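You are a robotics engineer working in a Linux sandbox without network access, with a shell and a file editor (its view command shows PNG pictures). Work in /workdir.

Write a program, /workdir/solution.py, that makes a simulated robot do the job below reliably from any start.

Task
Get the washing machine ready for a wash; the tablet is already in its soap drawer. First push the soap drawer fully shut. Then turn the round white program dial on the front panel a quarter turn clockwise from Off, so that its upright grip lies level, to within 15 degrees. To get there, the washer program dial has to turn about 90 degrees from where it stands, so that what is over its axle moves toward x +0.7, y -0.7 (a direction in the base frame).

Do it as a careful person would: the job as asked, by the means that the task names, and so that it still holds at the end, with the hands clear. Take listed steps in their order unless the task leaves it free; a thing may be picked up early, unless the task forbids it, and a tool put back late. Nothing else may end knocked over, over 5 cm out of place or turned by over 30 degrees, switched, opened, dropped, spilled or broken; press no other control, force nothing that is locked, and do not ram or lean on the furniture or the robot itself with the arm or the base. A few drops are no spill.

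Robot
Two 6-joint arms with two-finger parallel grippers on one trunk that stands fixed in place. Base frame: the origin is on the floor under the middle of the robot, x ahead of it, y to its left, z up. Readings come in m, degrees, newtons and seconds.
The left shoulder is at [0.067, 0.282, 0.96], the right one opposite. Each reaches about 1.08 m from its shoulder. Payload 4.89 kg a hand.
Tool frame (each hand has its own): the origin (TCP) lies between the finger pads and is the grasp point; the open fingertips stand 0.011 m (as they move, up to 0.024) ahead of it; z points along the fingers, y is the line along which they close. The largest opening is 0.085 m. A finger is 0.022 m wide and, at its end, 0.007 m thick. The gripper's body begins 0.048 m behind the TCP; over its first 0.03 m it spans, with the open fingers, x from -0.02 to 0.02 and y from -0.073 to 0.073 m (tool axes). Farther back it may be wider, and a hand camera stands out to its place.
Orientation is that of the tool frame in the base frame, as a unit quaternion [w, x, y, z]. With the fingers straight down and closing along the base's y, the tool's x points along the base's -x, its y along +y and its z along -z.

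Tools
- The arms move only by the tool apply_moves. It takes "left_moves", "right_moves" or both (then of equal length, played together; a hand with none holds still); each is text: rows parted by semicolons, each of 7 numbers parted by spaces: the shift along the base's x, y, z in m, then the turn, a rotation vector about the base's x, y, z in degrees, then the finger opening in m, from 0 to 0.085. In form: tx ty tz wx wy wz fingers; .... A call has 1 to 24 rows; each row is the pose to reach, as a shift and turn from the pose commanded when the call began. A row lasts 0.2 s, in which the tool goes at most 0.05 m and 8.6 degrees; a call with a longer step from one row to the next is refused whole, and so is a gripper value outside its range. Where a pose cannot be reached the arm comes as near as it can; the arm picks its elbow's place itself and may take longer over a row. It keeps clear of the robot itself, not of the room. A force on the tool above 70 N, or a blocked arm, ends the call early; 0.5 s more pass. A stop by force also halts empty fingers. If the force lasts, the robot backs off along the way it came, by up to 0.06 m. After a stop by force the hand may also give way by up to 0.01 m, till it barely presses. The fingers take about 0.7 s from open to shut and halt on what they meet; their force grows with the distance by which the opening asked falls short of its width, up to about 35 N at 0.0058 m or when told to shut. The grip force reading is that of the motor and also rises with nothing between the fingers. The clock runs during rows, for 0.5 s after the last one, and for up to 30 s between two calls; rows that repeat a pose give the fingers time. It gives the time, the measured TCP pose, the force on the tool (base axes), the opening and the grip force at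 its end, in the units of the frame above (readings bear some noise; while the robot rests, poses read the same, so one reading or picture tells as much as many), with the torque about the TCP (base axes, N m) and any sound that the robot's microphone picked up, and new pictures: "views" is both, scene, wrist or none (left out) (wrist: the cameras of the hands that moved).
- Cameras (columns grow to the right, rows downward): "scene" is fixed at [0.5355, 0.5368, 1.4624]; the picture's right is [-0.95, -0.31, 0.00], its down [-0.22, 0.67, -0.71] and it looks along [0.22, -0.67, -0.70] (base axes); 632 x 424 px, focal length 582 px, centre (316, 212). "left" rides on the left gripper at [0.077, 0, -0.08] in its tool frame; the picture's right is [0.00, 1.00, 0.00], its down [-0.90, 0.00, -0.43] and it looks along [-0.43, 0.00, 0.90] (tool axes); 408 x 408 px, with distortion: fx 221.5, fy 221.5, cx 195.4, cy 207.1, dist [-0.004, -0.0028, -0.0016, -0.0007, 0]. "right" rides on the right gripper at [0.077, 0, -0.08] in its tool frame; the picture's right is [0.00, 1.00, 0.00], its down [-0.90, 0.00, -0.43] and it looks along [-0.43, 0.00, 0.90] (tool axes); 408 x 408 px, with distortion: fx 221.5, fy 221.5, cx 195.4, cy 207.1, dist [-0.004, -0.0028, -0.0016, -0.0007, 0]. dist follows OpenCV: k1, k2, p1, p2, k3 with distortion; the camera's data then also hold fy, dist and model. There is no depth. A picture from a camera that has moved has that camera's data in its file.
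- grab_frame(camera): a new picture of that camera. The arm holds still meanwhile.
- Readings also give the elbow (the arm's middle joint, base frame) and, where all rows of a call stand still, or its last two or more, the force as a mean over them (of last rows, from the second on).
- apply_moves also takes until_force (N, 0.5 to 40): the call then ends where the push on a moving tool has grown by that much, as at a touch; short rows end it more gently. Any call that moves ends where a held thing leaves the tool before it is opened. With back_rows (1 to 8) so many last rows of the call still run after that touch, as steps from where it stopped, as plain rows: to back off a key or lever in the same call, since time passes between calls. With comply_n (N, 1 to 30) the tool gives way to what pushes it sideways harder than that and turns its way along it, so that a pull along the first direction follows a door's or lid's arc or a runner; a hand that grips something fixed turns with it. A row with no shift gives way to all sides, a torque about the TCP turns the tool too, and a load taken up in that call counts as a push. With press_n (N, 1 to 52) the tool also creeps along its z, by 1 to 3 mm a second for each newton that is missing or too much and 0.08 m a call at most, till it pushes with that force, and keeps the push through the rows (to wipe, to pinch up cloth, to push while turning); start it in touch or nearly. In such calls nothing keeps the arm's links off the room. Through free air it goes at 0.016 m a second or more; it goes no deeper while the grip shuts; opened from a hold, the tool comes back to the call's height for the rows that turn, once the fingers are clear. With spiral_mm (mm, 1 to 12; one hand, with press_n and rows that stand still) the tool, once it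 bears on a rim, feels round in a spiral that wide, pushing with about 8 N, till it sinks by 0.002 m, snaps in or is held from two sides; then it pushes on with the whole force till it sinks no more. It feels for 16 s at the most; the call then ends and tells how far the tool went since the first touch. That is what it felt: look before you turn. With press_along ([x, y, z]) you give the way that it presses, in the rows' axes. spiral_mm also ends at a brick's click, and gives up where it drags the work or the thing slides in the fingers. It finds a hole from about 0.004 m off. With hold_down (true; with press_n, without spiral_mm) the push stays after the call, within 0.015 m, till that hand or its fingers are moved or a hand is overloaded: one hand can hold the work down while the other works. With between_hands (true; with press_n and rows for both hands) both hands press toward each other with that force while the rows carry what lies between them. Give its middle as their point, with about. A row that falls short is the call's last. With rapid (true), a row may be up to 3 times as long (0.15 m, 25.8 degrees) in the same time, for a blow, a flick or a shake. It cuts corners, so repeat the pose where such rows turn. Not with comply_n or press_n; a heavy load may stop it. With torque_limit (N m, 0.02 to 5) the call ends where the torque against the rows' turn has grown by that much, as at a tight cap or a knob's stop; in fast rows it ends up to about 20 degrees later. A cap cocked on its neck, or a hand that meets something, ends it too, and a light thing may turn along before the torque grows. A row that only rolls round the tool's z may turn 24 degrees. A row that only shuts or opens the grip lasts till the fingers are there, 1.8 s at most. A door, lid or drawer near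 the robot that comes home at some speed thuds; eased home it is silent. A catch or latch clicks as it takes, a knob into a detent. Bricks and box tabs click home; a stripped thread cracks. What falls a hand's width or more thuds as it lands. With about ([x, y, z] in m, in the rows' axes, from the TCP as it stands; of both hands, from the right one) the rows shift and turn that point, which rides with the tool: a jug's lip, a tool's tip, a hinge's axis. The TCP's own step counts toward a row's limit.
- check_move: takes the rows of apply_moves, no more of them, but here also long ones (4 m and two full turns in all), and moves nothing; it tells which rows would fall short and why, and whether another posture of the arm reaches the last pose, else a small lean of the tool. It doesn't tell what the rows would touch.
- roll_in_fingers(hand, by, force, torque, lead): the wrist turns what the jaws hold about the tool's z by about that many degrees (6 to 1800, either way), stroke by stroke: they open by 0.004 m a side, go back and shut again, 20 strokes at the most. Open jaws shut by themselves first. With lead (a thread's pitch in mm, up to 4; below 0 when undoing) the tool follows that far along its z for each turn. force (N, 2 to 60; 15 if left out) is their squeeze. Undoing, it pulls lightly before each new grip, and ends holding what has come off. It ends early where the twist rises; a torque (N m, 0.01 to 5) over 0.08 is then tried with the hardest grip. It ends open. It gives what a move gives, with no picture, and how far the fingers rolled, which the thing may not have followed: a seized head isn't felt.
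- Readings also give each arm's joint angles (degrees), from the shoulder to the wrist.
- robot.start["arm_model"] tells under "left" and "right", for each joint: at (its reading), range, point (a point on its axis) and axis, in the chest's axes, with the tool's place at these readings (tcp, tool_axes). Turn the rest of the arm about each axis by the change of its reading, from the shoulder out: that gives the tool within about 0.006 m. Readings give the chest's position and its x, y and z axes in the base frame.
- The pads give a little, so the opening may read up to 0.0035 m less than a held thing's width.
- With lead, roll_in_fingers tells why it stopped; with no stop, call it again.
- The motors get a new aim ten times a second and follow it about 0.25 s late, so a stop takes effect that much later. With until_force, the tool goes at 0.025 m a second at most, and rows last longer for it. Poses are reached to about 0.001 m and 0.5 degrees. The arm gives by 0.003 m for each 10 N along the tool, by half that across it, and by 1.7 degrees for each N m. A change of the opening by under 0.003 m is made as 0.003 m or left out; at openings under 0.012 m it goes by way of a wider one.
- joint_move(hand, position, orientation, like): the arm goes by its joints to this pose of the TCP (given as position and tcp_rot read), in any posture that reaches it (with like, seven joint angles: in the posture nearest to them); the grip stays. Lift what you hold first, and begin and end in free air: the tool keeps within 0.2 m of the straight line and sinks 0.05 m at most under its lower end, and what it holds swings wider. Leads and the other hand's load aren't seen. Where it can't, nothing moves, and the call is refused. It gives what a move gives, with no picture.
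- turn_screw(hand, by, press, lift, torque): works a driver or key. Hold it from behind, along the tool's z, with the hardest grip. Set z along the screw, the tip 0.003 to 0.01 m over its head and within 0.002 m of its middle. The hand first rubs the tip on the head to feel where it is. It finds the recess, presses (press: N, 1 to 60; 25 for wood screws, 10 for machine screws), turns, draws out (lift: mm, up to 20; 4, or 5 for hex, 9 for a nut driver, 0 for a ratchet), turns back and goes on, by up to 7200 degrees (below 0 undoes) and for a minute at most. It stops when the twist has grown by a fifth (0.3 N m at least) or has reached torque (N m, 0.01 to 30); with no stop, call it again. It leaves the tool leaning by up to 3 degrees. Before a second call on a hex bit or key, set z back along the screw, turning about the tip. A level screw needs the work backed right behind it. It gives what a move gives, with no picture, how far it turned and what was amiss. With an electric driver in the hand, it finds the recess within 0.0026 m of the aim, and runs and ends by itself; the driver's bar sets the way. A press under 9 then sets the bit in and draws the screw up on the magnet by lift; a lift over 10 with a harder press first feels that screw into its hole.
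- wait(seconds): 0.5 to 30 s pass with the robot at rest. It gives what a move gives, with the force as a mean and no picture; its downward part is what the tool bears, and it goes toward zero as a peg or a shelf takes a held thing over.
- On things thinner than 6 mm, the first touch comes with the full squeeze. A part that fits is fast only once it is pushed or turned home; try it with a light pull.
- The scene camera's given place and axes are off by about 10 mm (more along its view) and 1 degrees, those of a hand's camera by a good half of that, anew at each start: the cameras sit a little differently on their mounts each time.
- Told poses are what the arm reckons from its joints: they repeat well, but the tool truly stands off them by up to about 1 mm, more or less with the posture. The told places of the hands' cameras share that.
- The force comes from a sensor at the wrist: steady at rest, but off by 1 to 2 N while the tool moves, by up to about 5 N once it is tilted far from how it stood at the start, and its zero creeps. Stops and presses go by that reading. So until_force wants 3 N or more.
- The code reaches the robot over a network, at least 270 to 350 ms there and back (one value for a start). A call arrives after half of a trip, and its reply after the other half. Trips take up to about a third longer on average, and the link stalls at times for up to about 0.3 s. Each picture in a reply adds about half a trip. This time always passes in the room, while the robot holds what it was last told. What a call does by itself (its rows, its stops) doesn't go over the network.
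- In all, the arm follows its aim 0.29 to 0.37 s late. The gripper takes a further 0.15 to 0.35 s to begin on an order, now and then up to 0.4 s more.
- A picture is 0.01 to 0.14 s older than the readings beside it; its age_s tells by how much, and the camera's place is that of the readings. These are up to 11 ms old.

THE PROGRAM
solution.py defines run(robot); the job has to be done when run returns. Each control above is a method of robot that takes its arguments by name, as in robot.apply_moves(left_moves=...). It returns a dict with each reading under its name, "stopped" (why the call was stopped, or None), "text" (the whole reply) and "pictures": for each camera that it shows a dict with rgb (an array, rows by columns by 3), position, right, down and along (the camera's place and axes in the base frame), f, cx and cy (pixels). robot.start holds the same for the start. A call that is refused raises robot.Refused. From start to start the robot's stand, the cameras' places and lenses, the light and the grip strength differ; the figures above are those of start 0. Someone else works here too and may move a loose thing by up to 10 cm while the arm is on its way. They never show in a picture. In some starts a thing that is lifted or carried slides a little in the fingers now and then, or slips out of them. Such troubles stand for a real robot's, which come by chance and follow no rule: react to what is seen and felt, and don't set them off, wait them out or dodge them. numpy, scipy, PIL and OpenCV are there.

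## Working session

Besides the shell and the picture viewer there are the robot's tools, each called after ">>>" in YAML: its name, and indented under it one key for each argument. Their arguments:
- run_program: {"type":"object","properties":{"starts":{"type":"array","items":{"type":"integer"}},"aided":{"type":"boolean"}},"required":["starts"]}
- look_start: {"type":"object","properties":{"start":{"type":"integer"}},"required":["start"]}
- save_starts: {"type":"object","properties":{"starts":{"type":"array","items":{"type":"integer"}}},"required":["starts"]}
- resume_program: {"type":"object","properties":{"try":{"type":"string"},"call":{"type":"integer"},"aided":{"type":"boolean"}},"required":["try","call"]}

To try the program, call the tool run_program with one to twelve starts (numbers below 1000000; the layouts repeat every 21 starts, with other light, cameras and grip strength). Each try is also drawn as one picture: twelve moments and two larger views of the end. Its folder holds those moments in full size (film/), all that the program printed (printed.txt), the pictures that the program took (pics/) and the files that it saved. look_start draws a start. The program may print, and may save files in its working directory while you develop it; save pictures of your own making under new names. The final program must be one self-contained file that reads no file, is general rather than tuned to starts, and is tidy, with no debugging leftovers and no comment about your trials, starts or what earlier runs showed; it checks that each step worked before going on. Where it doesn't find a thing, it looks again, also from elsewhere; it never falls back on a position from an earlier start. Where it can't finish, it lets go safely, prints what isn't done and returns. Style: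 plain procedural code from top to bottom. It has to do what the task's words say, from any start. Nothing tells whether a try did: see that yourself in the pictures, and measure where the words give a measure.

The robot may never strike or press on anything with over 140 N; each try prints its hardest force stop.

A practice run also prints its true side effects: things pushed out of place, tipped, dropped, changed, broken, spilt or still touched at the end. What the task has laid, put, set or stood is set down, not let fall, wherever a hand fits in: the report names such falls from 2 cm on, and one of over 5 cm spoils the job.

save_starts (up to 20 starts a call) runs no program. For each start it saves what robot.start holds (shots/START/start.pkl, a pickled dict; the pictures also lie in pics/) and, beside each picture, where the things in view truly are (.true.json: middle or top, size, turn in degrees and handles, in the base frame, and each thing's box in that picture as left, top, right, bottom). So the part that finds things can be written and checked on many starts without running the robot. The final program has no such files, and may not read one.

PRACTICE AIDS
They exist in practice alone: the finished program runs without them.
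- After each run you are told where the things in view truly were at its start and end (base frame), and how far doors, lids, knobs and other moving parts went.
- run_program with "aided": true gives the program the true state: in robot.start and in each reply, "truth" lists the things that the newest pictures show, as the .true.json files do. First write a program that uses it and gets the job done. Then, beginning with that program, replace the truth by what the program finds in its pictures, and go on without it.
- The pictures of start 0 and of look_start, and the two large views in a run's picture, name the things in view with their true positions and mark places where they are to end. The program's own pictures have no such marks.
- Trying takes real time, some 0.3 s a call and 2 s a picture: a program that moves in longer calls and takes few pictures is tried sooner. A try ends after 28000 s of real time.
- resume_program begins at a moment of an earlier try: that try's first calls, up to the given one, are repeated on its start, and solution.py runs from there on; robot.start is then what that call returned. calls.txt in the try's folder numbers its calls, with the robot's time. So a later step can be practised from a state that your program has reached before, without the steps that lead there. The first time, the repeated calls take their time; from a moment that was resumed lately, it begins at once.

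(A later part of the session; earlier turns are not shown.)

```bash
cd /workdir; ls runs/004_start11 runs/004_start11/pics; cat runs/004_start11/calls.txt | cut -c1-200; cat > dev/show.py <<'E'
import pickle,sys,numpy as np,cv2
log=pickle.load(open(sys.argv[1],'rb'))
sc=float(sys.argv[3]);n=int(sys.argv[4]);idx=[int(x) for x in sys.argv[5:]]
ims=[]
for i in idx:
    im=log[i]['pictures']['right']['rgb'][::-1,::-1]
    im=cv2.resize(im,None,fx=sc,fy=sc,interpolation=cv2.INTER_CUBIC).copy()
    cv2.putText(im,str(i),(5,25),0,0.9,(255,0,0),2); ims.append(im)
while len(ims)%n: ims.append(ims[0]*0)
cv2.imwrite(sys.argv[2],np.vstack([np.hstack(ims[i:i+n]) for i in range(0,len(ims),n)])[:,:,::-1])
E
python3 dev/show.py runs/004_start11/log.pkl dev/a.png 1.4 3 1 2 3 4 5 6;python3 dev/show.py runs/004_start11/log.pkl dev/b.png 2 2 7 8 9 10
```

```text
runs/004_start11:
calls.txt
film
film.png
log.pkl
pics
printed.txt
solution.py

runs/004_start11/pics:
000_left.json
000_left.png
000_right.json
000_right.png
000_scene.json
000_scene.png
001_right.json
001_right.png
001_scene.json
001_scene.png
002_right.json
002_right.png
002_scene.json
002_scene.png
003_right.json
003_right.png
003_scene.json
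003_scene.png
004_right.json
004_right.png
004_scene.json
004_scene.png
005_right.json
005_right.png
005_scene.json
005_scene.png
006_right.json
006_right.png
006_scene.json
006_scene.png
007_right.json
007_right.png
007_scene.json
007_scene.png
008_right.json
008_right.png
008_scene.json
008_scene.png
009_right.json
009_right.png
009_scene.json
009_scene.png
010_right.json
010_right.png
010_scene.json
010_scene.png
1 2.8 s apply_moves
2 5.1 s apply_moves
3 7.5 s apply_moves
4 9.8 s apply_moves
5 12.5 s apply_moves
6 14.3 s apply_moves
7 16.2 s apply_moves
8 18.5 s apply_moves
9 20.6 s apply_moves
10 23.3 s apply_moves
```

View /workdir/dev/a.png

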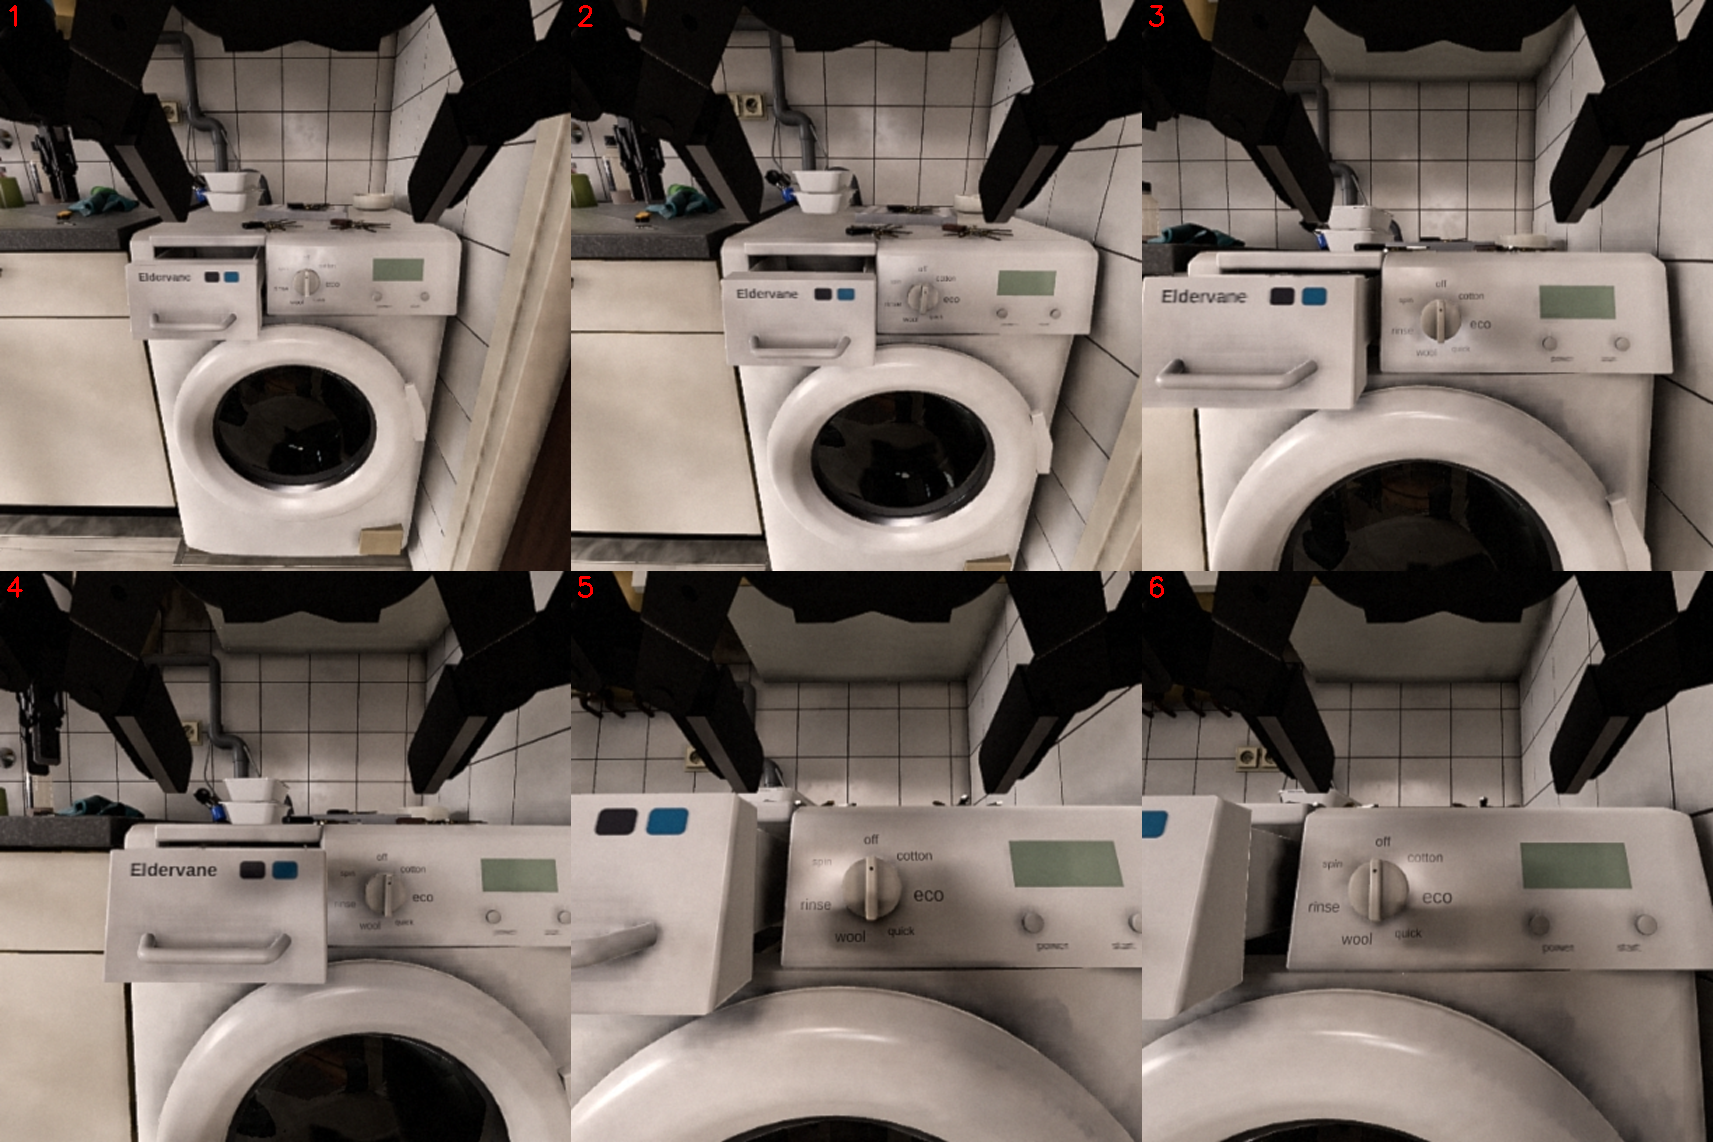

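View /workdir/dev/b.png

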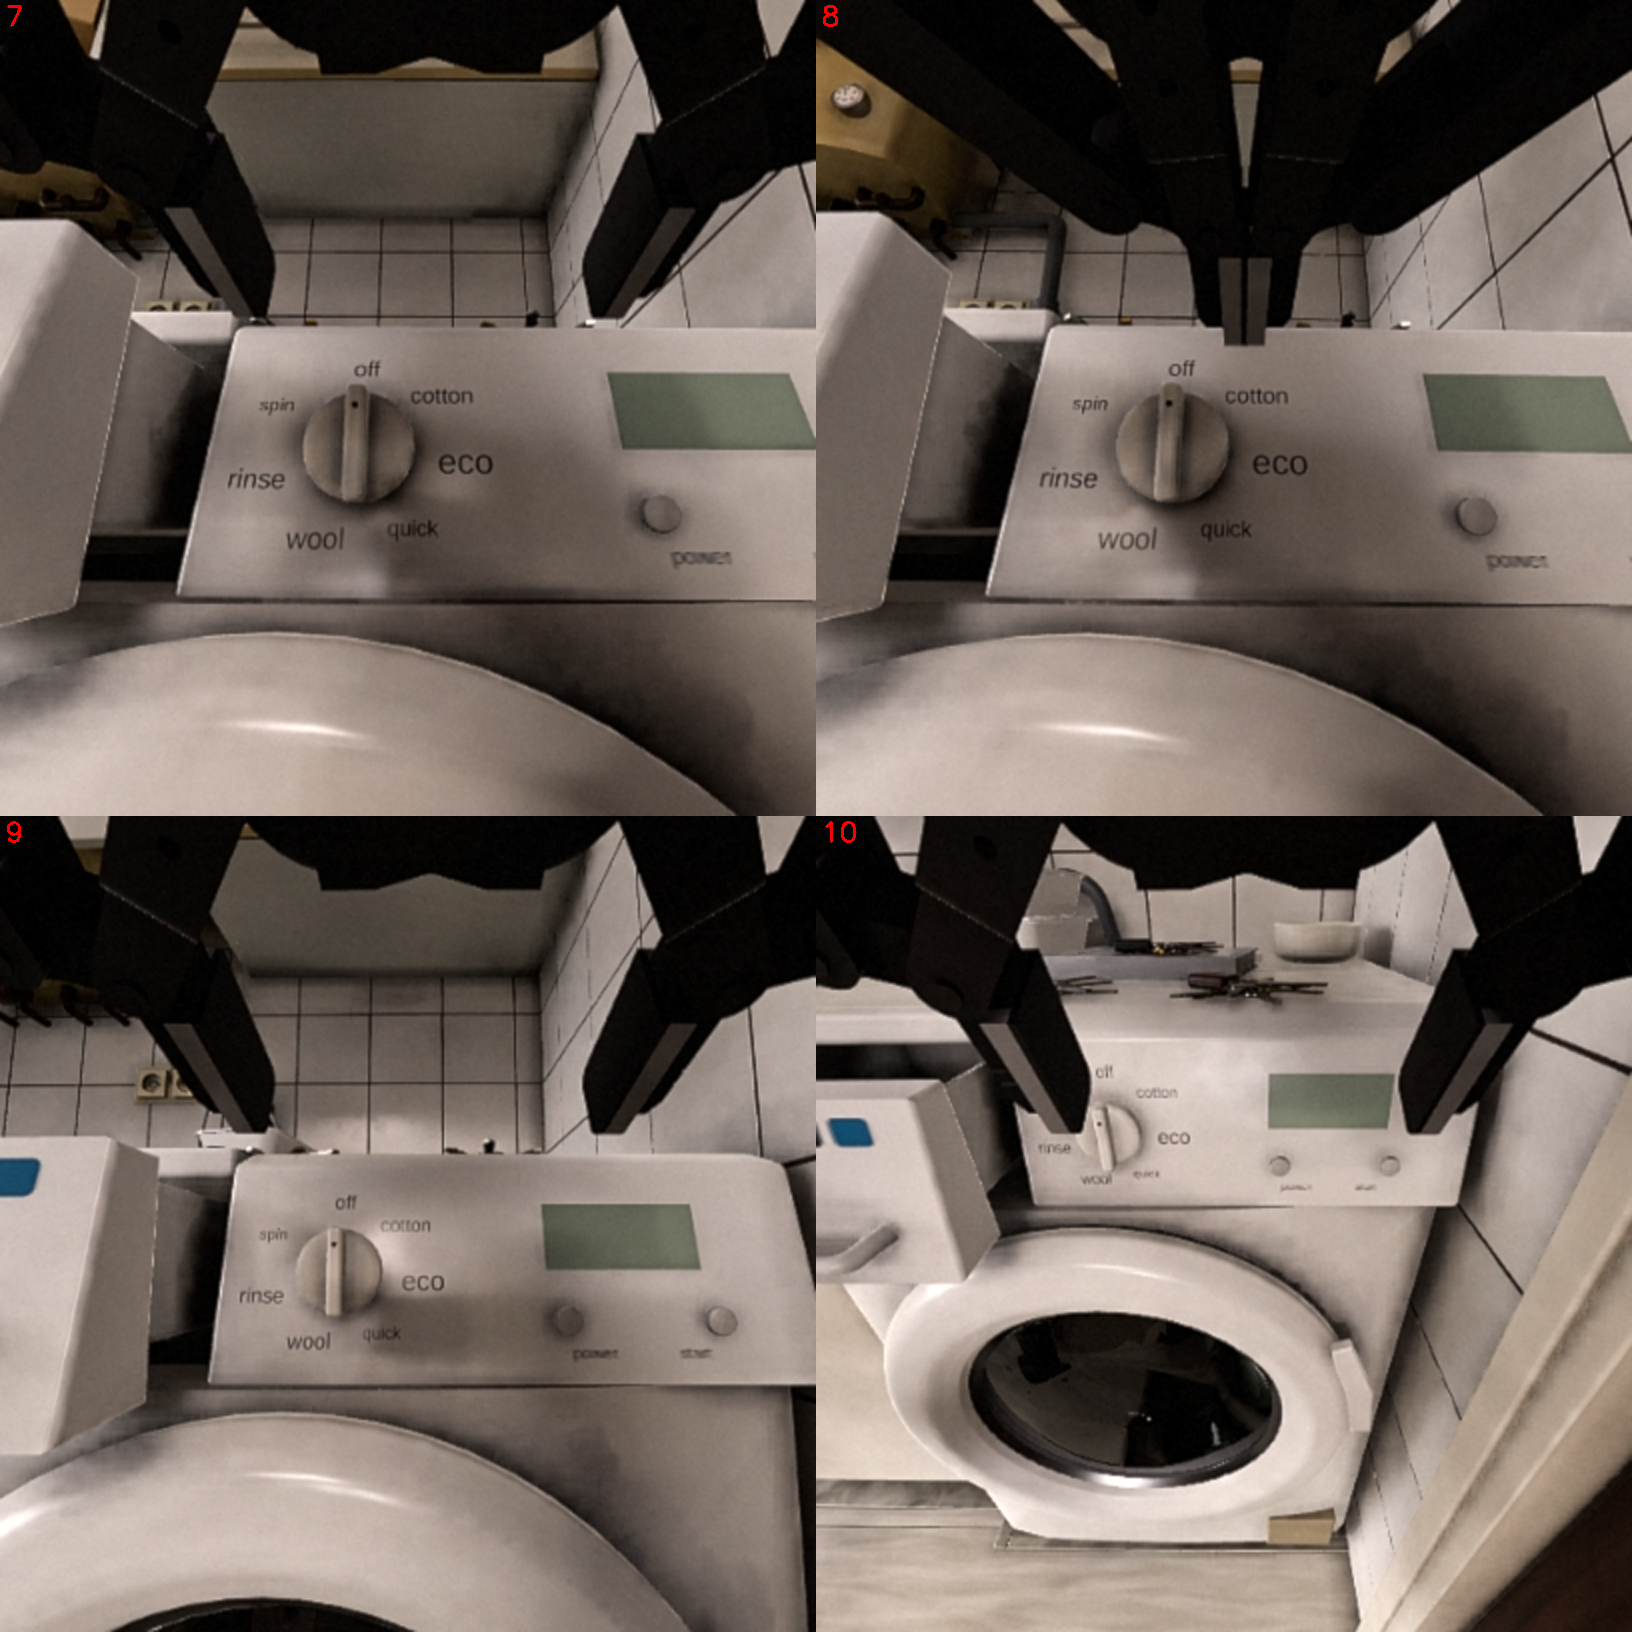

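View /workdir/runs/004_start11/film.png

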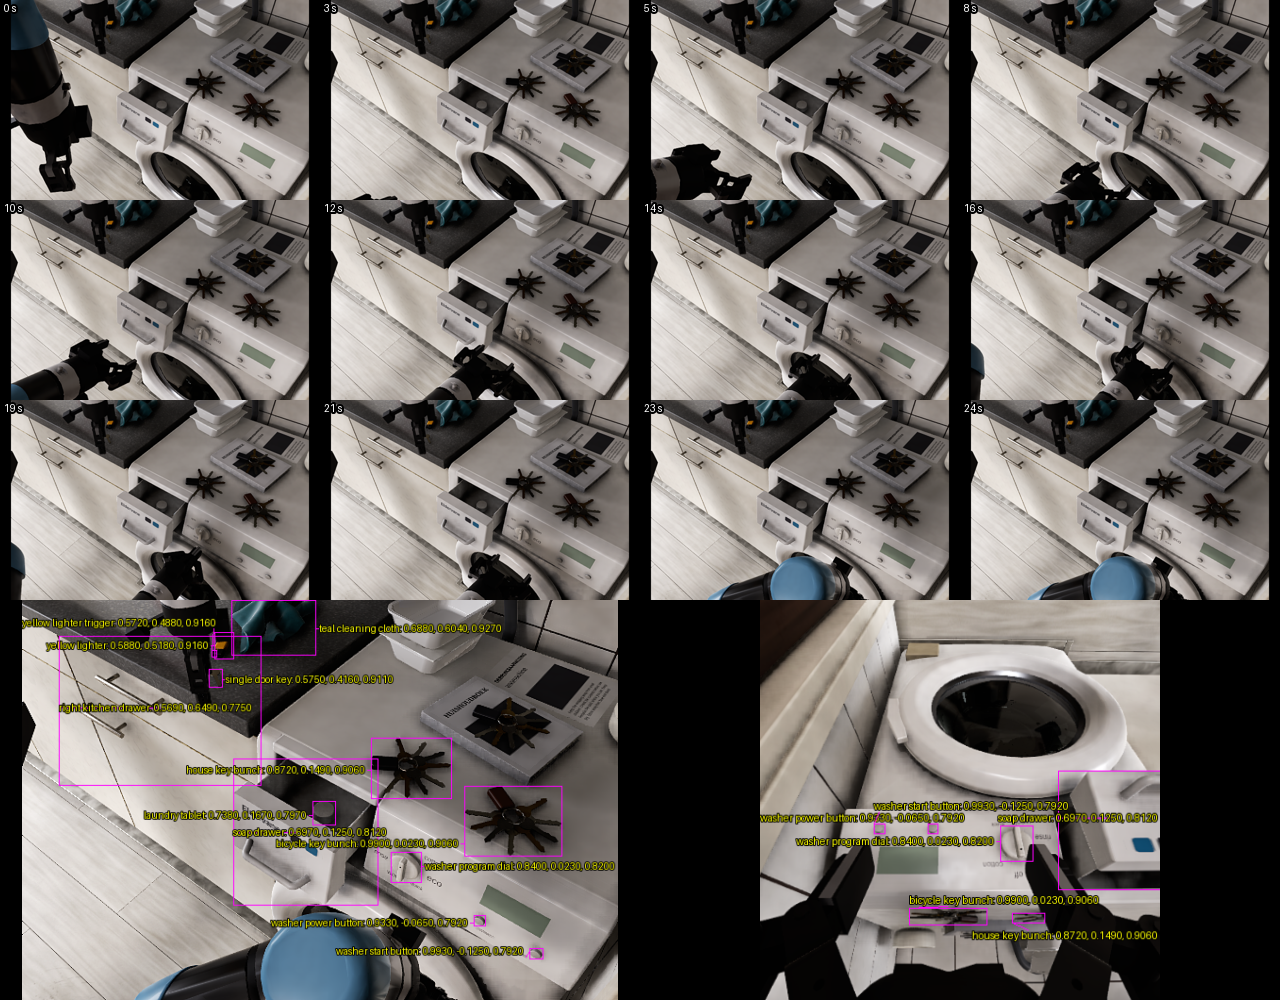

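```bash
cd /workdir; cat > dev/geo.py <<'E'
import pickle,numpy as np,cv2
UP=np.array([0,0,1.]); N=np.array([1,1,0])/2**.5; A=np.array([1,-1,0])/2**.5
W=np.array([A,N,UP])
def K(p): return np.array([[p['f'],0,p['cx']],[0,p['fy'],p['cy']],[0,0,1]])
def axes(p): return np.array([p['right'],p['down'],p['along']])
def project(p,P):
    c=(np.reshape(P,(-1,3))-p['position'])@axes(p).T
    return cv2.projectPoints(c,np.zeros(3),np.zeros(3),K(p),np.array(p['dist']))[0].reshape(np.shape(P)[:-1]+(2,))
def ray(p,uv):
    x=cv2.undistortPoints(np.array(uv,float).reshape(-1,1,2),K(p),np.array(p['dist']))[0,0]
    d=np.r_[x,1]@axes(p);return d/np.linalg.norm(d)
def tri(ps,uvs):
    M=0;b=0
    for p,uv in zip(ps,uvs):
        d=ray(p,uv);Q=np.eye(3)-np.outer(d,d);M=M+Q;b=b+Q@p['position']
    return np.linalg.solve(M,b)
def rect(p,c,w,h,res):
    u,v=np.meshgrid(np.arange(-w,w+res/2,res),np.arange(h,-h-res/2,-res))
    uv=project(p,c+u[...,None]*A+v[...,None]*UP).astype(np.float32)
    return cv2.remap(p['rgb'],uv[...,0],uv[...,1],cv2.INTER_CUBIC)
E
cd dev; python3 - <<'E'
from geo import *
np.set_printoptions(precision=4,suppress=True)
log=pickle.load(open('../runs/004_start11/log.pkl','rb'))
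P=[l['pictures']['right'] for l in log]
piv=np.array([0.846,0.029,0.82])
def px(i,x,y,sc,n,k): # from montage
    S=int(round(408*sc)); x-= (k%n)*S; y-=(k//n)*S
    return (407-((x+.5)/sc-.5),407-((y+.5)/sc-.5))
a=lambda i,x,y: px(i,x,y,1.4,3,i-1)
b=lambda i,x,y: px(i,x,y,2,2,i-7)
def show(name,l): print(name,W@(tri([P[i] for i,_ in l],[u for _,u in l])-piv))
show('blue',[(1,a(1,231,277)),(2,a(2,846,294)),(3,a(3,1314,296)),(4,a(4,285,870)),(5,a(5,667,821))])
show('disp',[(1,a(1,398,269)),(2,a(2,1027,283)),(3,a(3,1577,302)),(4,a(4,519,875)),(5,a(5,1066,864)),(6,a(6,1575,866))])
show('dot',[(5,a(5,871,870)),(6,a(6,1374,870)),(7,b(7,355,404)),(10,b(10,1099,1124)),(4,a(4,388,881))])
show('eco',[(5,a(5,928,896)),(6,a(6,1437,897)),(7,b(7,465,464)),(10,b(10,1173,1138)),(4,a(4,423,898))])
show('power',[(5,a(5,1032,923)),(6,a(6,1539,924)),(7,b(7,662,514)),(10,b(10,1280,1166)),(4,a(4,493,917))])
show('ringshine',[(5,a(5,850,1030)),(7,b(7,290,728)),(10,b(10,1110,1270))])
ims=[rect(P[i],piv,.33,.13,.0005) for i in (2,4)]
cv2.imwrite('a.png',np.vstack(ims)[:,:,::-1])
im=log[10]['pictures']['scene']['rgb']
cv2.imwrite('b.png',cv2.resize(im[170:400,200:520],None,fx=4,fy=4,interpolation=cv2.INTER_CUBIC)[:,:,::-1])
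E
```

```text
blue [-0.109  -0.0895  0.0354]
disp [0.165  0.0058 0.0162]
dot [ 0.002  -0.0208  0.0121]
eco [ 0.0484 -0.0004 -0.0093]
power [ 0.1291 -0.0044 -0.0306]
ringshine [-0.0065 -0.0508 -0.0911]
```

View /workdir/dev/a.png

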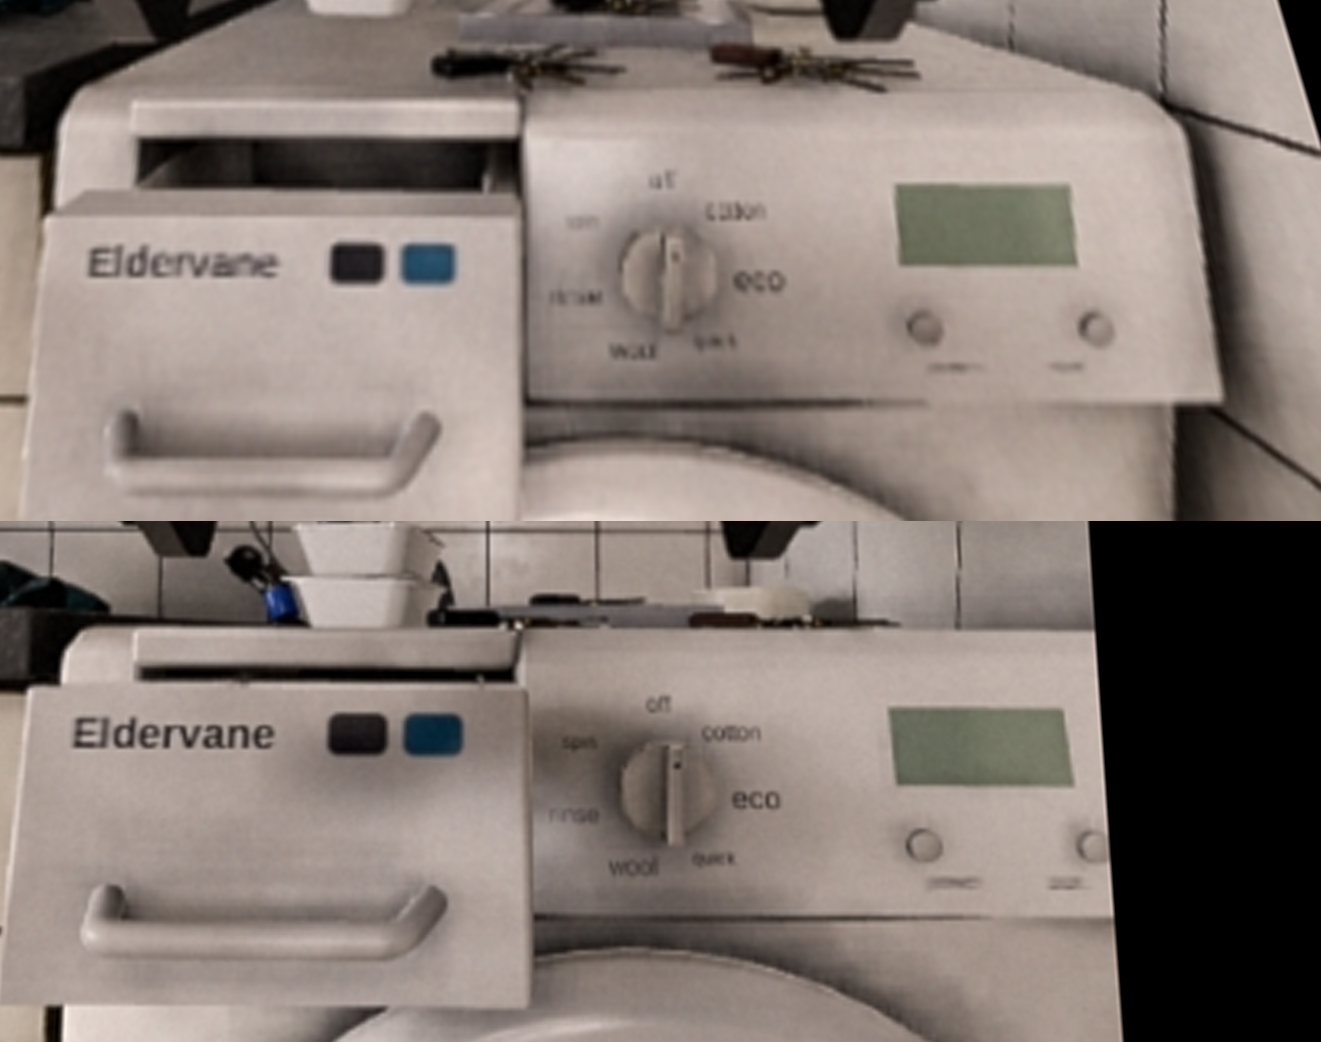

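View /workdir/dev/b.png

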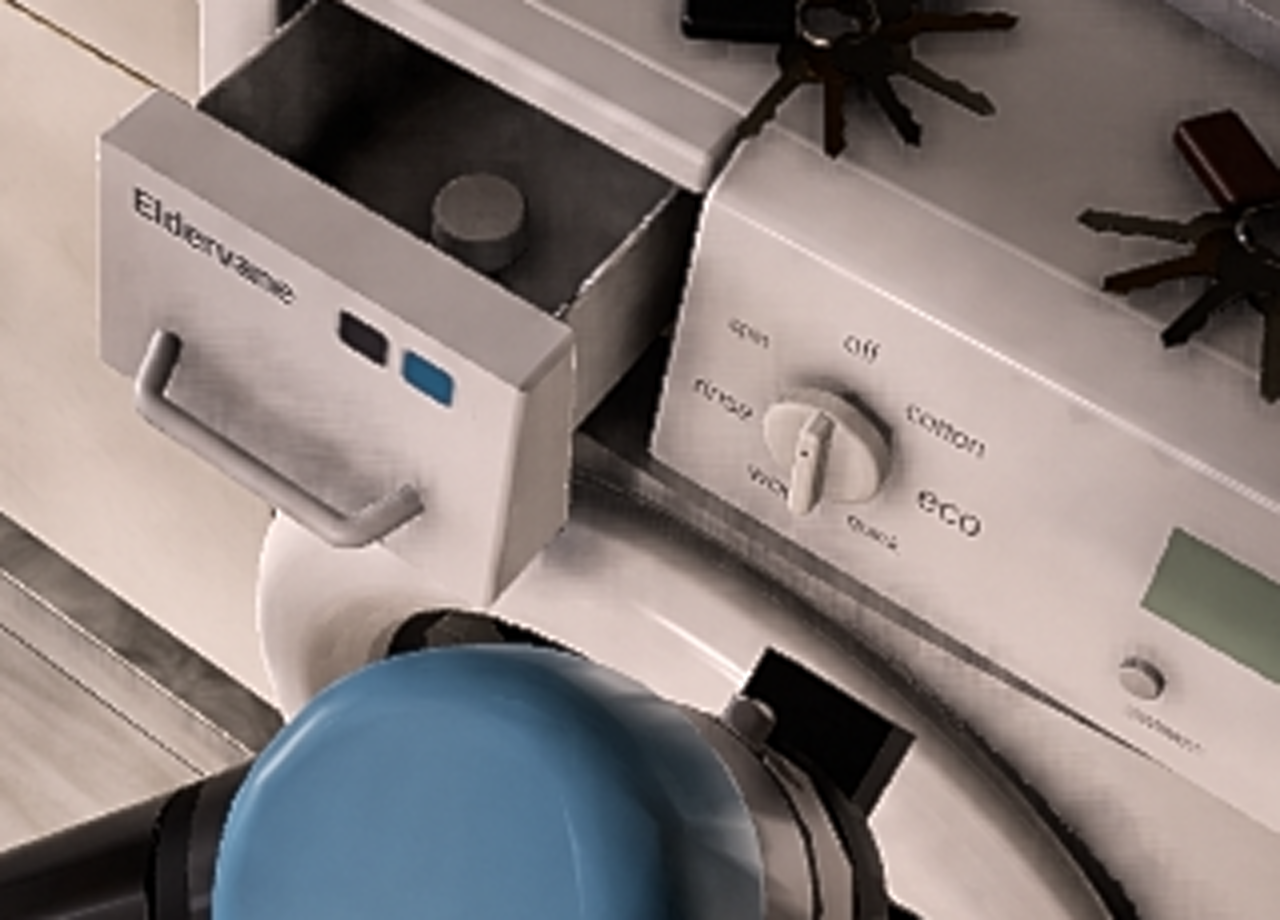

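```bash
cd /workdir; cat > solution.py <<'E'
import pickle
import numpy as np
from scipy.spatial.transform import Rotation as Rot
UP=np.array([0,0,1.]); N=np.array([1,1,0])/2**.5; A=np.array([1,-1,0])/2**.5
W=np.array([A,N,UP])
LOG=[]
def pose(r):
    w,x,y,z=r['right_tcp_rot']; return np.array(r['right_position']),Rot.from_quat([x,y,z,w])
def tool(pitch,roll=0,yaw=0):
    return Rot.from_euler('z',yaw,degrees=True)*Rot.from_matrix(np.c_[-UP,-A,N])*Rot.from_euler('YZ',[pitch,roll],degrees=True)
def run(robot):
    r=robot.start
    T={t['name']:t for t in r['truth']}
    piv=np.array(T['washer program dial']['pivot'])
    LOG.append(dict(r,tag='start'))
    def go(tag,p,R,gap,step=.03,hold=1,**kw):
        nonlocal r
        p0,R0=pose(r); d=p-p0; w=(R*R0.inv()).as_rotvec(degrees=True)
        k=int(max(1,np.ceil(np.linalg.norm(d)/step),np.ceil(np.linalg.norm(w)/8)))
        rows=['%.5f %.5f %.5f %.3f %.3f %.3f %.4f'%(*(d*i/k),*(w*i/k),gap) for i in list(range(1,k+1))+[k]*hold]
        r=robot.apply_moves(right_moves=';'.join(rows),**kw)
        T={t['name']:t.get('now') for t in r.get('truth') or []}
        print(tag,r['t'],r['stopped'],np.round(W@(pose(r)[0]-piv),4),'F',np.round(W@r['right_wrist_force'],1),'T',np.round(W@r['right_wrist_torque'],2),r['right_finger_gap'],r['right_grasp_force'],T.get('soap drawer'),T.get('washer program dial'),[l for l in r['text'].split('\n') if 'sound' in l or 'click' in l or 'thud' in l])
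        LOG.append(dict(r,tag=tag))
    def at(a,n,z): return piv+a*A+n*N+z*UP
    go('s1',np.array([.55,-.25,1.0]),tool(45),.085,views='wrist')
    go('s2',np.array([.52,-.12,1.0]),tool(45),.085,views='wrist')
    go('pre',at(-.165,-.17,.02),tool(15),0)
    go('push',at(-.165,0.0,.02),tool(15),0,step=.01,until_force=15)
    print(r['text'])
    go('back',pose(r)[0]-.1*N,tool(15),0)
    go('c1',at(-.06,-.25,.1),tool(30),.085,views='wrist')
    go('c2',at(.07,-.25,.1),tool(30),.085,views='wrist')
    for roll in (90,-90,0):
        R=tool(0,roll)
        if roll==-90: go('mid',at(0,-.09,.077),tool(0,0),.085)
        go('d%d'%roll,at(0,-.17,0)-R.apply([.077,0,-.08]),R,.085,views='wrist')
    go('pre',at(0,-.07,0),tool(0),.026)
    go('touch',at(0,-.02,0),tool(0),.026,step=.004,until_force=4)
    p=pose(r)[0]-.004*N
    go('off',p,tool(0),.026)
    go('grip',p,tool(0),.0,hold=3)
    for k in range(1,7): go('turn',p,tool(0,15*k),.0)
    go('open',p,tool(0,90),.026,hold=3)
    go('back',p-.06*N,tool(0,90),.026)
    R=tool(0,90)
    go('e90',at(0,-.17,0)-R.apply([.077,0,-.08]),R,.085,views='wrist')
    R=tool(0,0)
    go('e0',at(0,-.17,0)-R.apply([.077,0,-.08]),R,.085,views='wrist')
    pickle.dump(LOG,open('log.pkl','wb'))
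E
```

```text
(no output)
```

>>> run_program:
  starts: [0]
  aided: true

```text
start 0: the program ran to its end; ended at 65 s after 25 calls; force stops 0; side effects: none; picture: runs/005_start0/film.png
truly, at the start (base frame, m): soap drawer middle [0.626, 0.125, 0.812], slid to 0.1 (shut 0.0, open 0.17); washer program dial middle [0.769, 0.023, 0.82], turned to 0.0 degrees (shut 0.0, open 300.0); single door key middle [0.505, 0.416, 0.911], turned -75.0 degrees; yellow lighter trigger middle [0.501, 0.488, 0.916], slid to -0.0 (shut 0.0, open 0.004); yellow lighter middle [0.518, 0.518, 0.916], turned -107.0 degrees; laundry tablet middle [0.668, 0.167, 0.797], turned -45.0 degrees; teal cleaning cloth middle [0.618, 0.604, 0.927], its own corners [[0.67, 0.622, 0.913], [0.617, 0.484, 0.935], [0.551, 0.486, 0.913], [0.554, 0.714, 0.913]], 39% lying open; house key bunch middle [0.801, 0.149, 0.906], turned -104.0 degrees; washer power button middle [0.863, -0.065, 0.792], slid to -0.0 (shut 0.0, open 0.003); washer start button middle [0.923, -0.125, 0.792], slid to -0.0 (shut 0.0, open 0.003); right kitchen drawer middle [0.498, 0.649, 0.775], slid to 0.0 (shut 0.0, open 0.38); takeaway tub middle [0.923, 0.456, 0.977], turned 35.0 degrees; takeaway tub lid middle [0.923, 0.456, 0.951], turned 35.0 degrees; takeaway tub middle [0.923, 0.456, 0.925], turned 35.0 degrees; bicycle key bunch middle [0.919, 0.023, 0.906], turned -170.0 degrees
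truly, at the end (base frame, m): soap drawer middle [0.697, 0.196, 0.812], slid to -0.0 (shut 0.0, open 0.17); washer program dial middle [0.769, 0.023, 0.82], turned to 90.0 degrees (shut 0.0, open 300.0); single door key middle [0.505, 0.416, 0.911], turned -75.0 degrees; washer power button middle [0.863, -0.065, 0.792], slid to -0.0 (shut 0.0, open 0.003); house key bunch middle [0.801, 0.149, 0.906], turned -104.0 degrees; yellow lighter trigger middle [0.501, 0.488, 0.916], slid to -0.0 (shut 0.0, open 0.004); bicycle key bunch middle [0.919, 0.023, 0.906], turned -170.0 degrees; yellow lighter middle [0.518, 0.518, 0.916], turned -107.0 degrees; washer start button middle [0.923, -0.125, 0.792], slid to -0.0 (shut 0.0, open 0.003); laundry tablet middle [0.738, 0.238, 0.797], turned -45.0 degrees; teal cleaning cloth middle [0.618, 0.604, 0.927], its own corners [[0.67, 0.622, 0.913], [0.617, 0.484, 0.935], [0.551, 0.486, 0.913], [0.554, 0.714, 0.913]], 39% lying open; shed key bunch middle [0.976, 0.204, 0.926], turned -129.0 degrees; hardback housekeeping book middle [0.965, 0.216, 0.91], turned 35.0 degrees; washing machine door middle [0.743, 0.026, 0.513], turned to 0.0 degrees (shut 0.0, open 115.0); right kitchen drawer middle [0.498, 0.649, 0.775], slid to 0.0 (shut 0.0, open 0.38); takeaway tub middle [0.923, 0.456, 0.977], turned 35.0 degrees
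truly, parts that move: soap drawer slides from 0 (shut) to 170 (open) mm: 100 at the start, -0 to 100 on the way, -0 at the end; washer program dial turns from 0 (shut) to 300 (open) degrees: 0 at the start, 0 to 90 on the way, 90 at the end; yellow lighter trigger slides from 0 (shut) to 4 (open) mm: -0 at the start, -0 to -0 on the way, -0 at the end; washer power button slides from 0 (shut) to 3 (open) mm: -0 at the start, -0 to -0 on the way, -0 at the end; washer start button slides from 0 (shut) to 3 (open) mm: -0 at the start, -0 to -0 on the way, -0 at the end; right kitchen drawer slides from 0 (shut) to 380 (open) mm: 0 at the start, 0 to 0 on the way, 0 at the end; brown hall door turns from 0 (shut) to 92 (open) degrees: 0 at the start, 0 to 0 on the way, 0 at the end; washing machine door turns from 0 (shut) to 115 (open) degrees: 0 at the start, 0 to 0 on the way, 0 at the end
 hand): the force on the tool changed by as much as was asked; the commanded pose now lies on the row's line, as far along as the tool got
back 17.5 None [-0.1645 -0.1155  0.0199] F [ 0.6 -3.5 -0.2] T [ 0.38 -0.03  0.13] 0.0 27.7 -0.0 0.0 []
c1 20.1 None [-0.0605 -0.2499  0.0999] F [ 0.2 -1.5 -1.2] T [ 0.45 -0.04  0.06] 0.0852 0.1 -0.0 0.0 []
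c2 22.4 None [ 0.0705 -0.25    0.1002] F [ 0.2 -1.9 -1.1] T [ 0.45 -0.05  0.07] 0.0852 0.0 -0.0 0.0 []
d90 26.1 None [ 0.0764 -0.0902  0.0002] F [ 1.1 -4.9  0.5] T [ 0.2  -0.07  0.2 ] 0.0852 0.0 -0.0 0.0 []
mid 29.8 None [ 0.0002 -0.0896  0.0768] F [ 1.1 -4.8  0.7] T [ 0.19 -0.06  0.21] 0.0852 0.0 -0.0 0.0 []
d-90 33.3 None [-0.0769 -0.0899  0.0002] F [ 1.1 -4.7  0.8] T [ 0.17 -0.07  0.21] 0.0852 0.0 -0.0 0.0 []
d0 37.0 None [-0.0003 -0.0901  0.0772] F [ 0.4 -4.5  0.2] T [ 0.24 -0.07  0.11] 0.0852 0.1 -0.0 0.0 []
pre 39.5 None [ 0.0003 -0.07   -0.0005] F [ 1.3 -4.6  0.8] T [ 0.16 -0.06  0.24] 0.026 0.2 -0.0 0.0 []
touch 42.6 stopped in row 11 (right hand): the force on the tool changed by as much as was asked; the commanded pose now lies on the row's line, as far along as the tool got [-0.0001 -0.0356  0.0001] F [ 1.3 -5.4  0.7] T [ 0.11 -0.07  0.22] 0.0264 0.4 -0.0 0.0 []
off 43.9 None [ 0.0001 -0.0393  0.0002] F [ 0.7 -4.7  0.7] T [ 0.18 -0.05  0.16] 0.026 0.1 -0.0 0.0 []
grip 45.8 None [ 0.0002 -0.0394  0.0001] F [ 1.6 -3.8  0.5] T [ 0.28 -0.04  0.18] 0.0088 34.8 -0.0 0.0 []
turn 47.3 None [ 0.0002 -0.0394  0.    ] F [ 2.3 -2.2  0.3] T [ 0.33 -0.09  0.11] 0.0088 35.1 -0.0 14.9 []
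turn 48.9 None [ 0.0001 -0.0394  0.    ] F [ 5.  -2.3  0.7] T [ 0.3  -0.03  0.08] 0.0088 34.5 -0.0 29.8 []
turn 50.4 None [ 0.0001 -0.0394 -0.0001] F [ 4.5 -3.   1.4] T [ 0.1  -0.06 -0.02] 0.0088 35.2 -0.0 45.1 []
turn 51.9 None [ 0.0001 -0.0394  0.    ] F [ 5.2 -3.   1.8] T [ 0.22 -0.02 -0.06] 0.0088 35.5 -0.0 60.0 []
turn 53.5 None [ 0.0001 -0.0394  0.0001] F [ 5.7 -0.2  0.5] T [ 0.37 -0.08  0.04] 0.0088 35.0 -0.0 75.3 []
turn 55.0 None [ 0.0001 -0.0394  0.0002] F [5.4 0.3 0.4] T [ 0.1  -0.06 -0.15] 0.0088 35.5 -0.0 90.0 []
open 57.1 None [-0.0016 -0.0408  0.0002] F [ 1.3 -4.5  0.1] T [ 0.27 -0.06  0.23] 0.0256 0.0 -0.0 90.0 []
back 58.6 None [ 0.0004 -0.0993  0.0005] F [ 1.1 -4.8  0.1] T [ 0.28 -0.06  0.22] 0.0256 0.0 -0.0 90.0 []
e90 61.0 None [ 0.0767 -0.0903 -0.0002] F [ 0.5 -4.3  0.2] T [ 0.23 -0.06  0.12] 0.0852 0.1 -0.0 90.0 []
e0 64.7 None [ 0.0003 -0.0894  0.0764] F [ 1.1 -4.2  0.3] T [ 0.23 -0.06  0.2 ] 0.0852 0.0 -0.0 90.0 []
```

```bash
cd /workdir; head -40 runs/005_start0/printed.txt; python3 - <<'E'
import pickle
L=pickle.load(open('/workdir/runs/005_start0/log.pkl','rb'))
print([(i,l['tag']) for i,l in enumerate(L) if l.get('pictures')])
print([k for k in L[4]])
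E
```

```text
s1 2.6 None [ 0.038  -0.3561  0.1799] F [-0.8 -1.3 -1.6] T [ 0.47 -0.12 -0.05] 0.0852 0.0 0.1 0.0 []
s2 5.1 None [-0.0748 -0.2858  0.1797] F [ 0.1 -1.1 -1.6] T [ 0.43 -0.01  0.05] 0.0852 0.0 0.1 0.0 []
pre 8.0 None [-0.1655 -0.1704  0.0202] F [ 0.8 -3.7 -0.2] T [ 0.41 -0.03  0.19] 0.0 28.2 0.1 0.0 []
push 15.6 stopped in row 18 (right hand): the force on the tool changed by as much as was asked; the commanded pose now lies on the row's line, as far along as the tool got [-0.1645 -0.016   0.0199] F [ 0.6 -4.9  0. ] T [ 0.4  -0.07  0.08] 0.0 25.1 -0.0 0.0 ['heard: click']
t: 15.6
left_position: [0.5241, 0.3093, 1.0318]
left_tcp_rot: [0.0, -0.001, 1.0, -0.001]
left_wrist_force: [-0.4, 0.1, -0.2]
left_wrist_torque: [-0.01, -0.08, 0.02]
left_finger_gap: 0.0852
left_grasp_force: 0.0
left_joint angles: [-2.9, -2.5, 0.0, 108.9, 106.4, 89.9, -2.8]
left_elbow: [0.0421, 0.4121, 1.3849]
right_position: [0.6474, 0.134, 0.8399]
right_tcp_rot: [0.563, -0.301, 0.733, 0.234]
right_wrist_force: [-3.0, -3.9, 0.0]
right_wrist_torque: [0.23, -0.33, 0.08]
right_finger_gap: 0.0
right_grasp_force: 25.1
right_joint angles: [29.2, 61.3, 0.0, 94.9, 230.7, 74.8, -3.9]
right_elbow: [0.3822, -0.2319, 1.164]
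right joints allow a turn about the tool's z of: [180.0, -170.0]
chest position: [-0.0001, -0.0001, 0.96]
chest axes: [[1.0, 0.0, 0.0], [0.0, 1.0, 0.0], [0.0, 0.0, 1.0]]
heard: click
stopped in row 18 (right hand): the force on the tool changed by as much as was asked; the commanded pose now lies on the row's line, as far along as the tool got
back 17.5 None [-0.1645 -0.1155  0.0199] F [ 0.6 -3.5 -0.2] T [ 0.38 -0.03  0.13] 0.0 27.7 -0.0 0.0 []
c1 20.1 None [-0.0605 -0.2499  0.0999] F [ 0.2 -1.5 -1.2] T [ 0.45 -0.04  0.06] 0.0852 0.1 -0.0 0.0 []
c2 22.4 None [ 0.0705 -0.25    0.1002] F [ 0.2 -1.9 -1.1] T [ 0.45 -0.05  0.07] 0.0852 0.0 -0.0 0.0 []
d90 26.1 None [ 0.0764 -0.0902  0.0002] F [ 1.1 -4.9  0.5] T [ 0.2  -0.07  0.2 ] 0.0852 0.0 -0.0 0.0 []
mid 29.8 None [ 0.0002 -0.0896  0.0768] F [ 1.1 -4.8  0.7] T [ 0.19 -0.06  0.21] 0.0852 0.0 -0.0 0.0 []
d-90 33.3 None [-0.0769 -0.0899  0.0002] F [ 1.1 -4.7  0.8] T [ 0.17 -0.07  0.21] 0.0852 0.0 -0.0 0.0 []
d0 37.0 None [-0.0003 -0.0901  0.0772] F [ 0.4 -4.5  0.2] T [ 0.24 -0.07  0.11] 0.0852 0.1 -0.0 0.0 []
pre 39.5 None [ 0.0003 -0.07   -0.0005] F [ 1.3 -4.6  0.8] T [ 0.16 -0.06  0.24] 0.026 0.2 -0.0 0.0 []
touch 42.6 stopped in row 11 (right hand): the force on the tool changed by as much as was asked; the commanded pose now lies on the row's line, as far along as the tool got [-0.0001 -0.0356  0.0001] F [ 1.3 -5.4  0.7] T [ 0.11 -0.07  0.22] 0.0264 0.4 -0.0 0.0 []
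off 43.9 None [ 0.0001 -0.0393  0.0002] F [ 0.7 -4.7  0.7] T [ 0.18 -0.05  0.16] 0.026 0.1 -0.0 0.0 []
grip 45.8 None [ 0.0002 -0.0394  0.0001] F [ 1.6 -3.8  0.5] T [ 0.28 -0.04  0.18] 0.0088 34.8 -0.0 0.0 []
turn 47.3 None [ 0.0002 -0.0394  0.    ] F [ 2.3 -2.2  0.3] T [ 0.33 -0.09  0.11] 0.0088 35.1 -0.0 14.9 []
turn 48.9 None [ 0.0001 -0.0394  0.    ] F [ 5.  -2.3  0.7] T [ 0.3  -0.03  0.08] 0.0088 34.5 -0.0 29.8 []
turn 50.4 None [ 0.0001 -0.0394 -0.0001] F [ 4.5 -3.   1.4] T [ 0.1  -0.06 -0.02] 0.0088 35.2 -0.0 45.1 []
[(0, 'start'), (1, 's1'), (2, 's2'), (6, 'c1'), (7, 'c2'), (8, 'd90'), (10, 'd-90'), (11, 'd0'), (24, 'e90'), (25, 'e0')]
['stopped', 'text', 't', 'left_position', 'left_tcp_rot', 'left_wrist_force', 'left_wrist_torque', 'left_finger_gap', 'left_grasp_force', 'left_joint angles', 'left_elbow', 'right_position', 'right_tcp_rot', 'right_wrist_force', 'right_wrist_torque', 'right_finger_gap', 'right_grasp_force', 'right_joint angles', 'right_elbow', "right joints allow a turn about the tool's z of", 'chest position', 'chest axes', 'heard', 'stopped in row 18 (right hand)', 'truth', 'pictures', 'tag']
```

View /workdir/runs/005_start0/film.png

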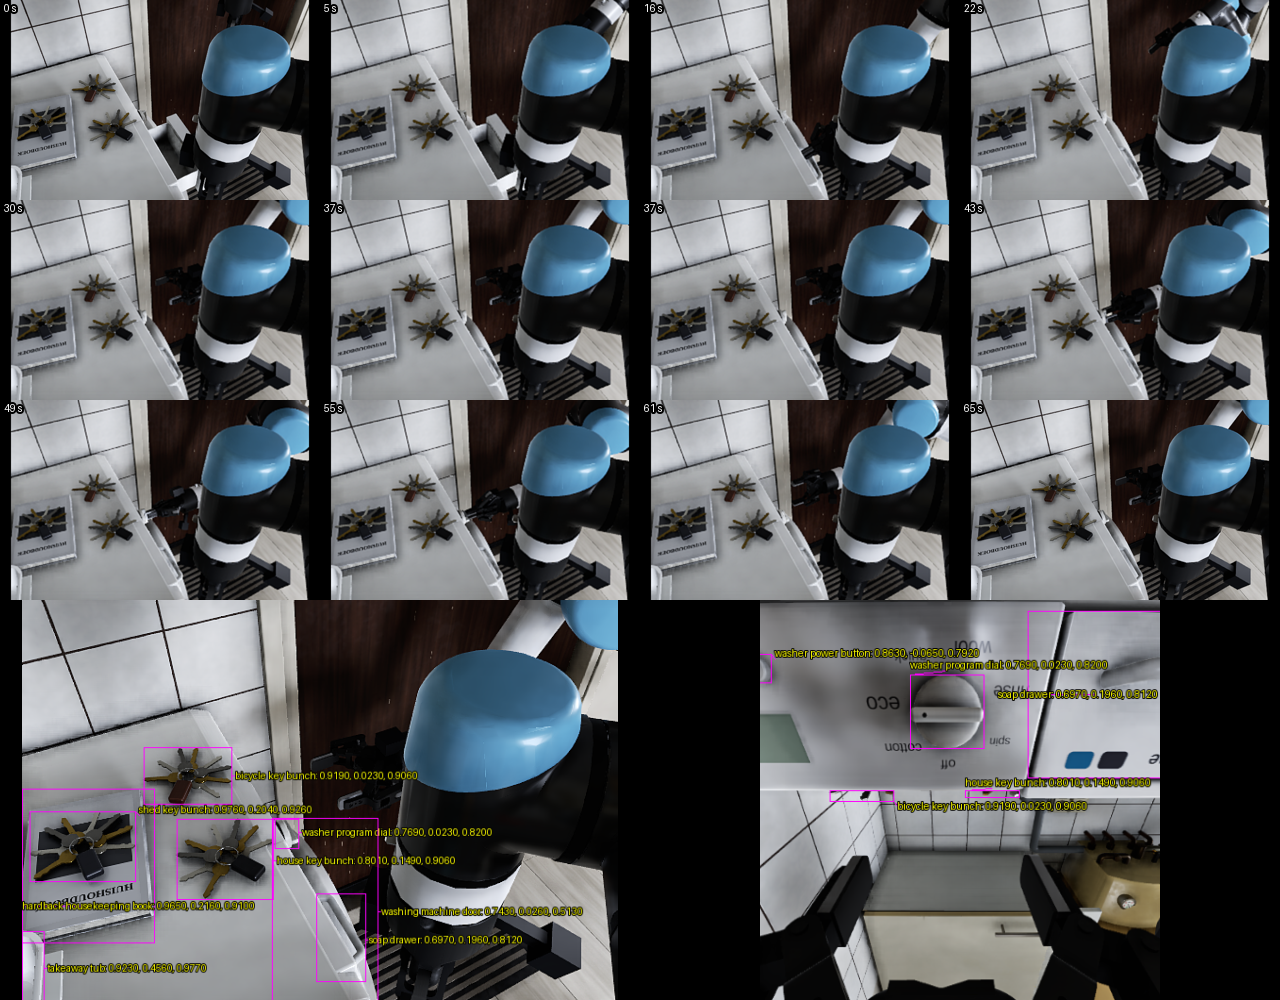

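```bash
cd /workdir; sed -i "s/        print(tag,r\['t'\]/        if tag in ('push','touch','grip','open'): print(tag,r['t']/; s/    print(r\['text'\])//; s/for k in range(1,7): go('turn',p,tool(0,15\*k),.0)/go('turn',p,tool(0,90),.0)/; s/r\['stopped'\],np.round(W/str(r['stopped'])[:18],np.round(W/" solution.py; cp solution.py dev/aided.py
```

```text
(no output)
```

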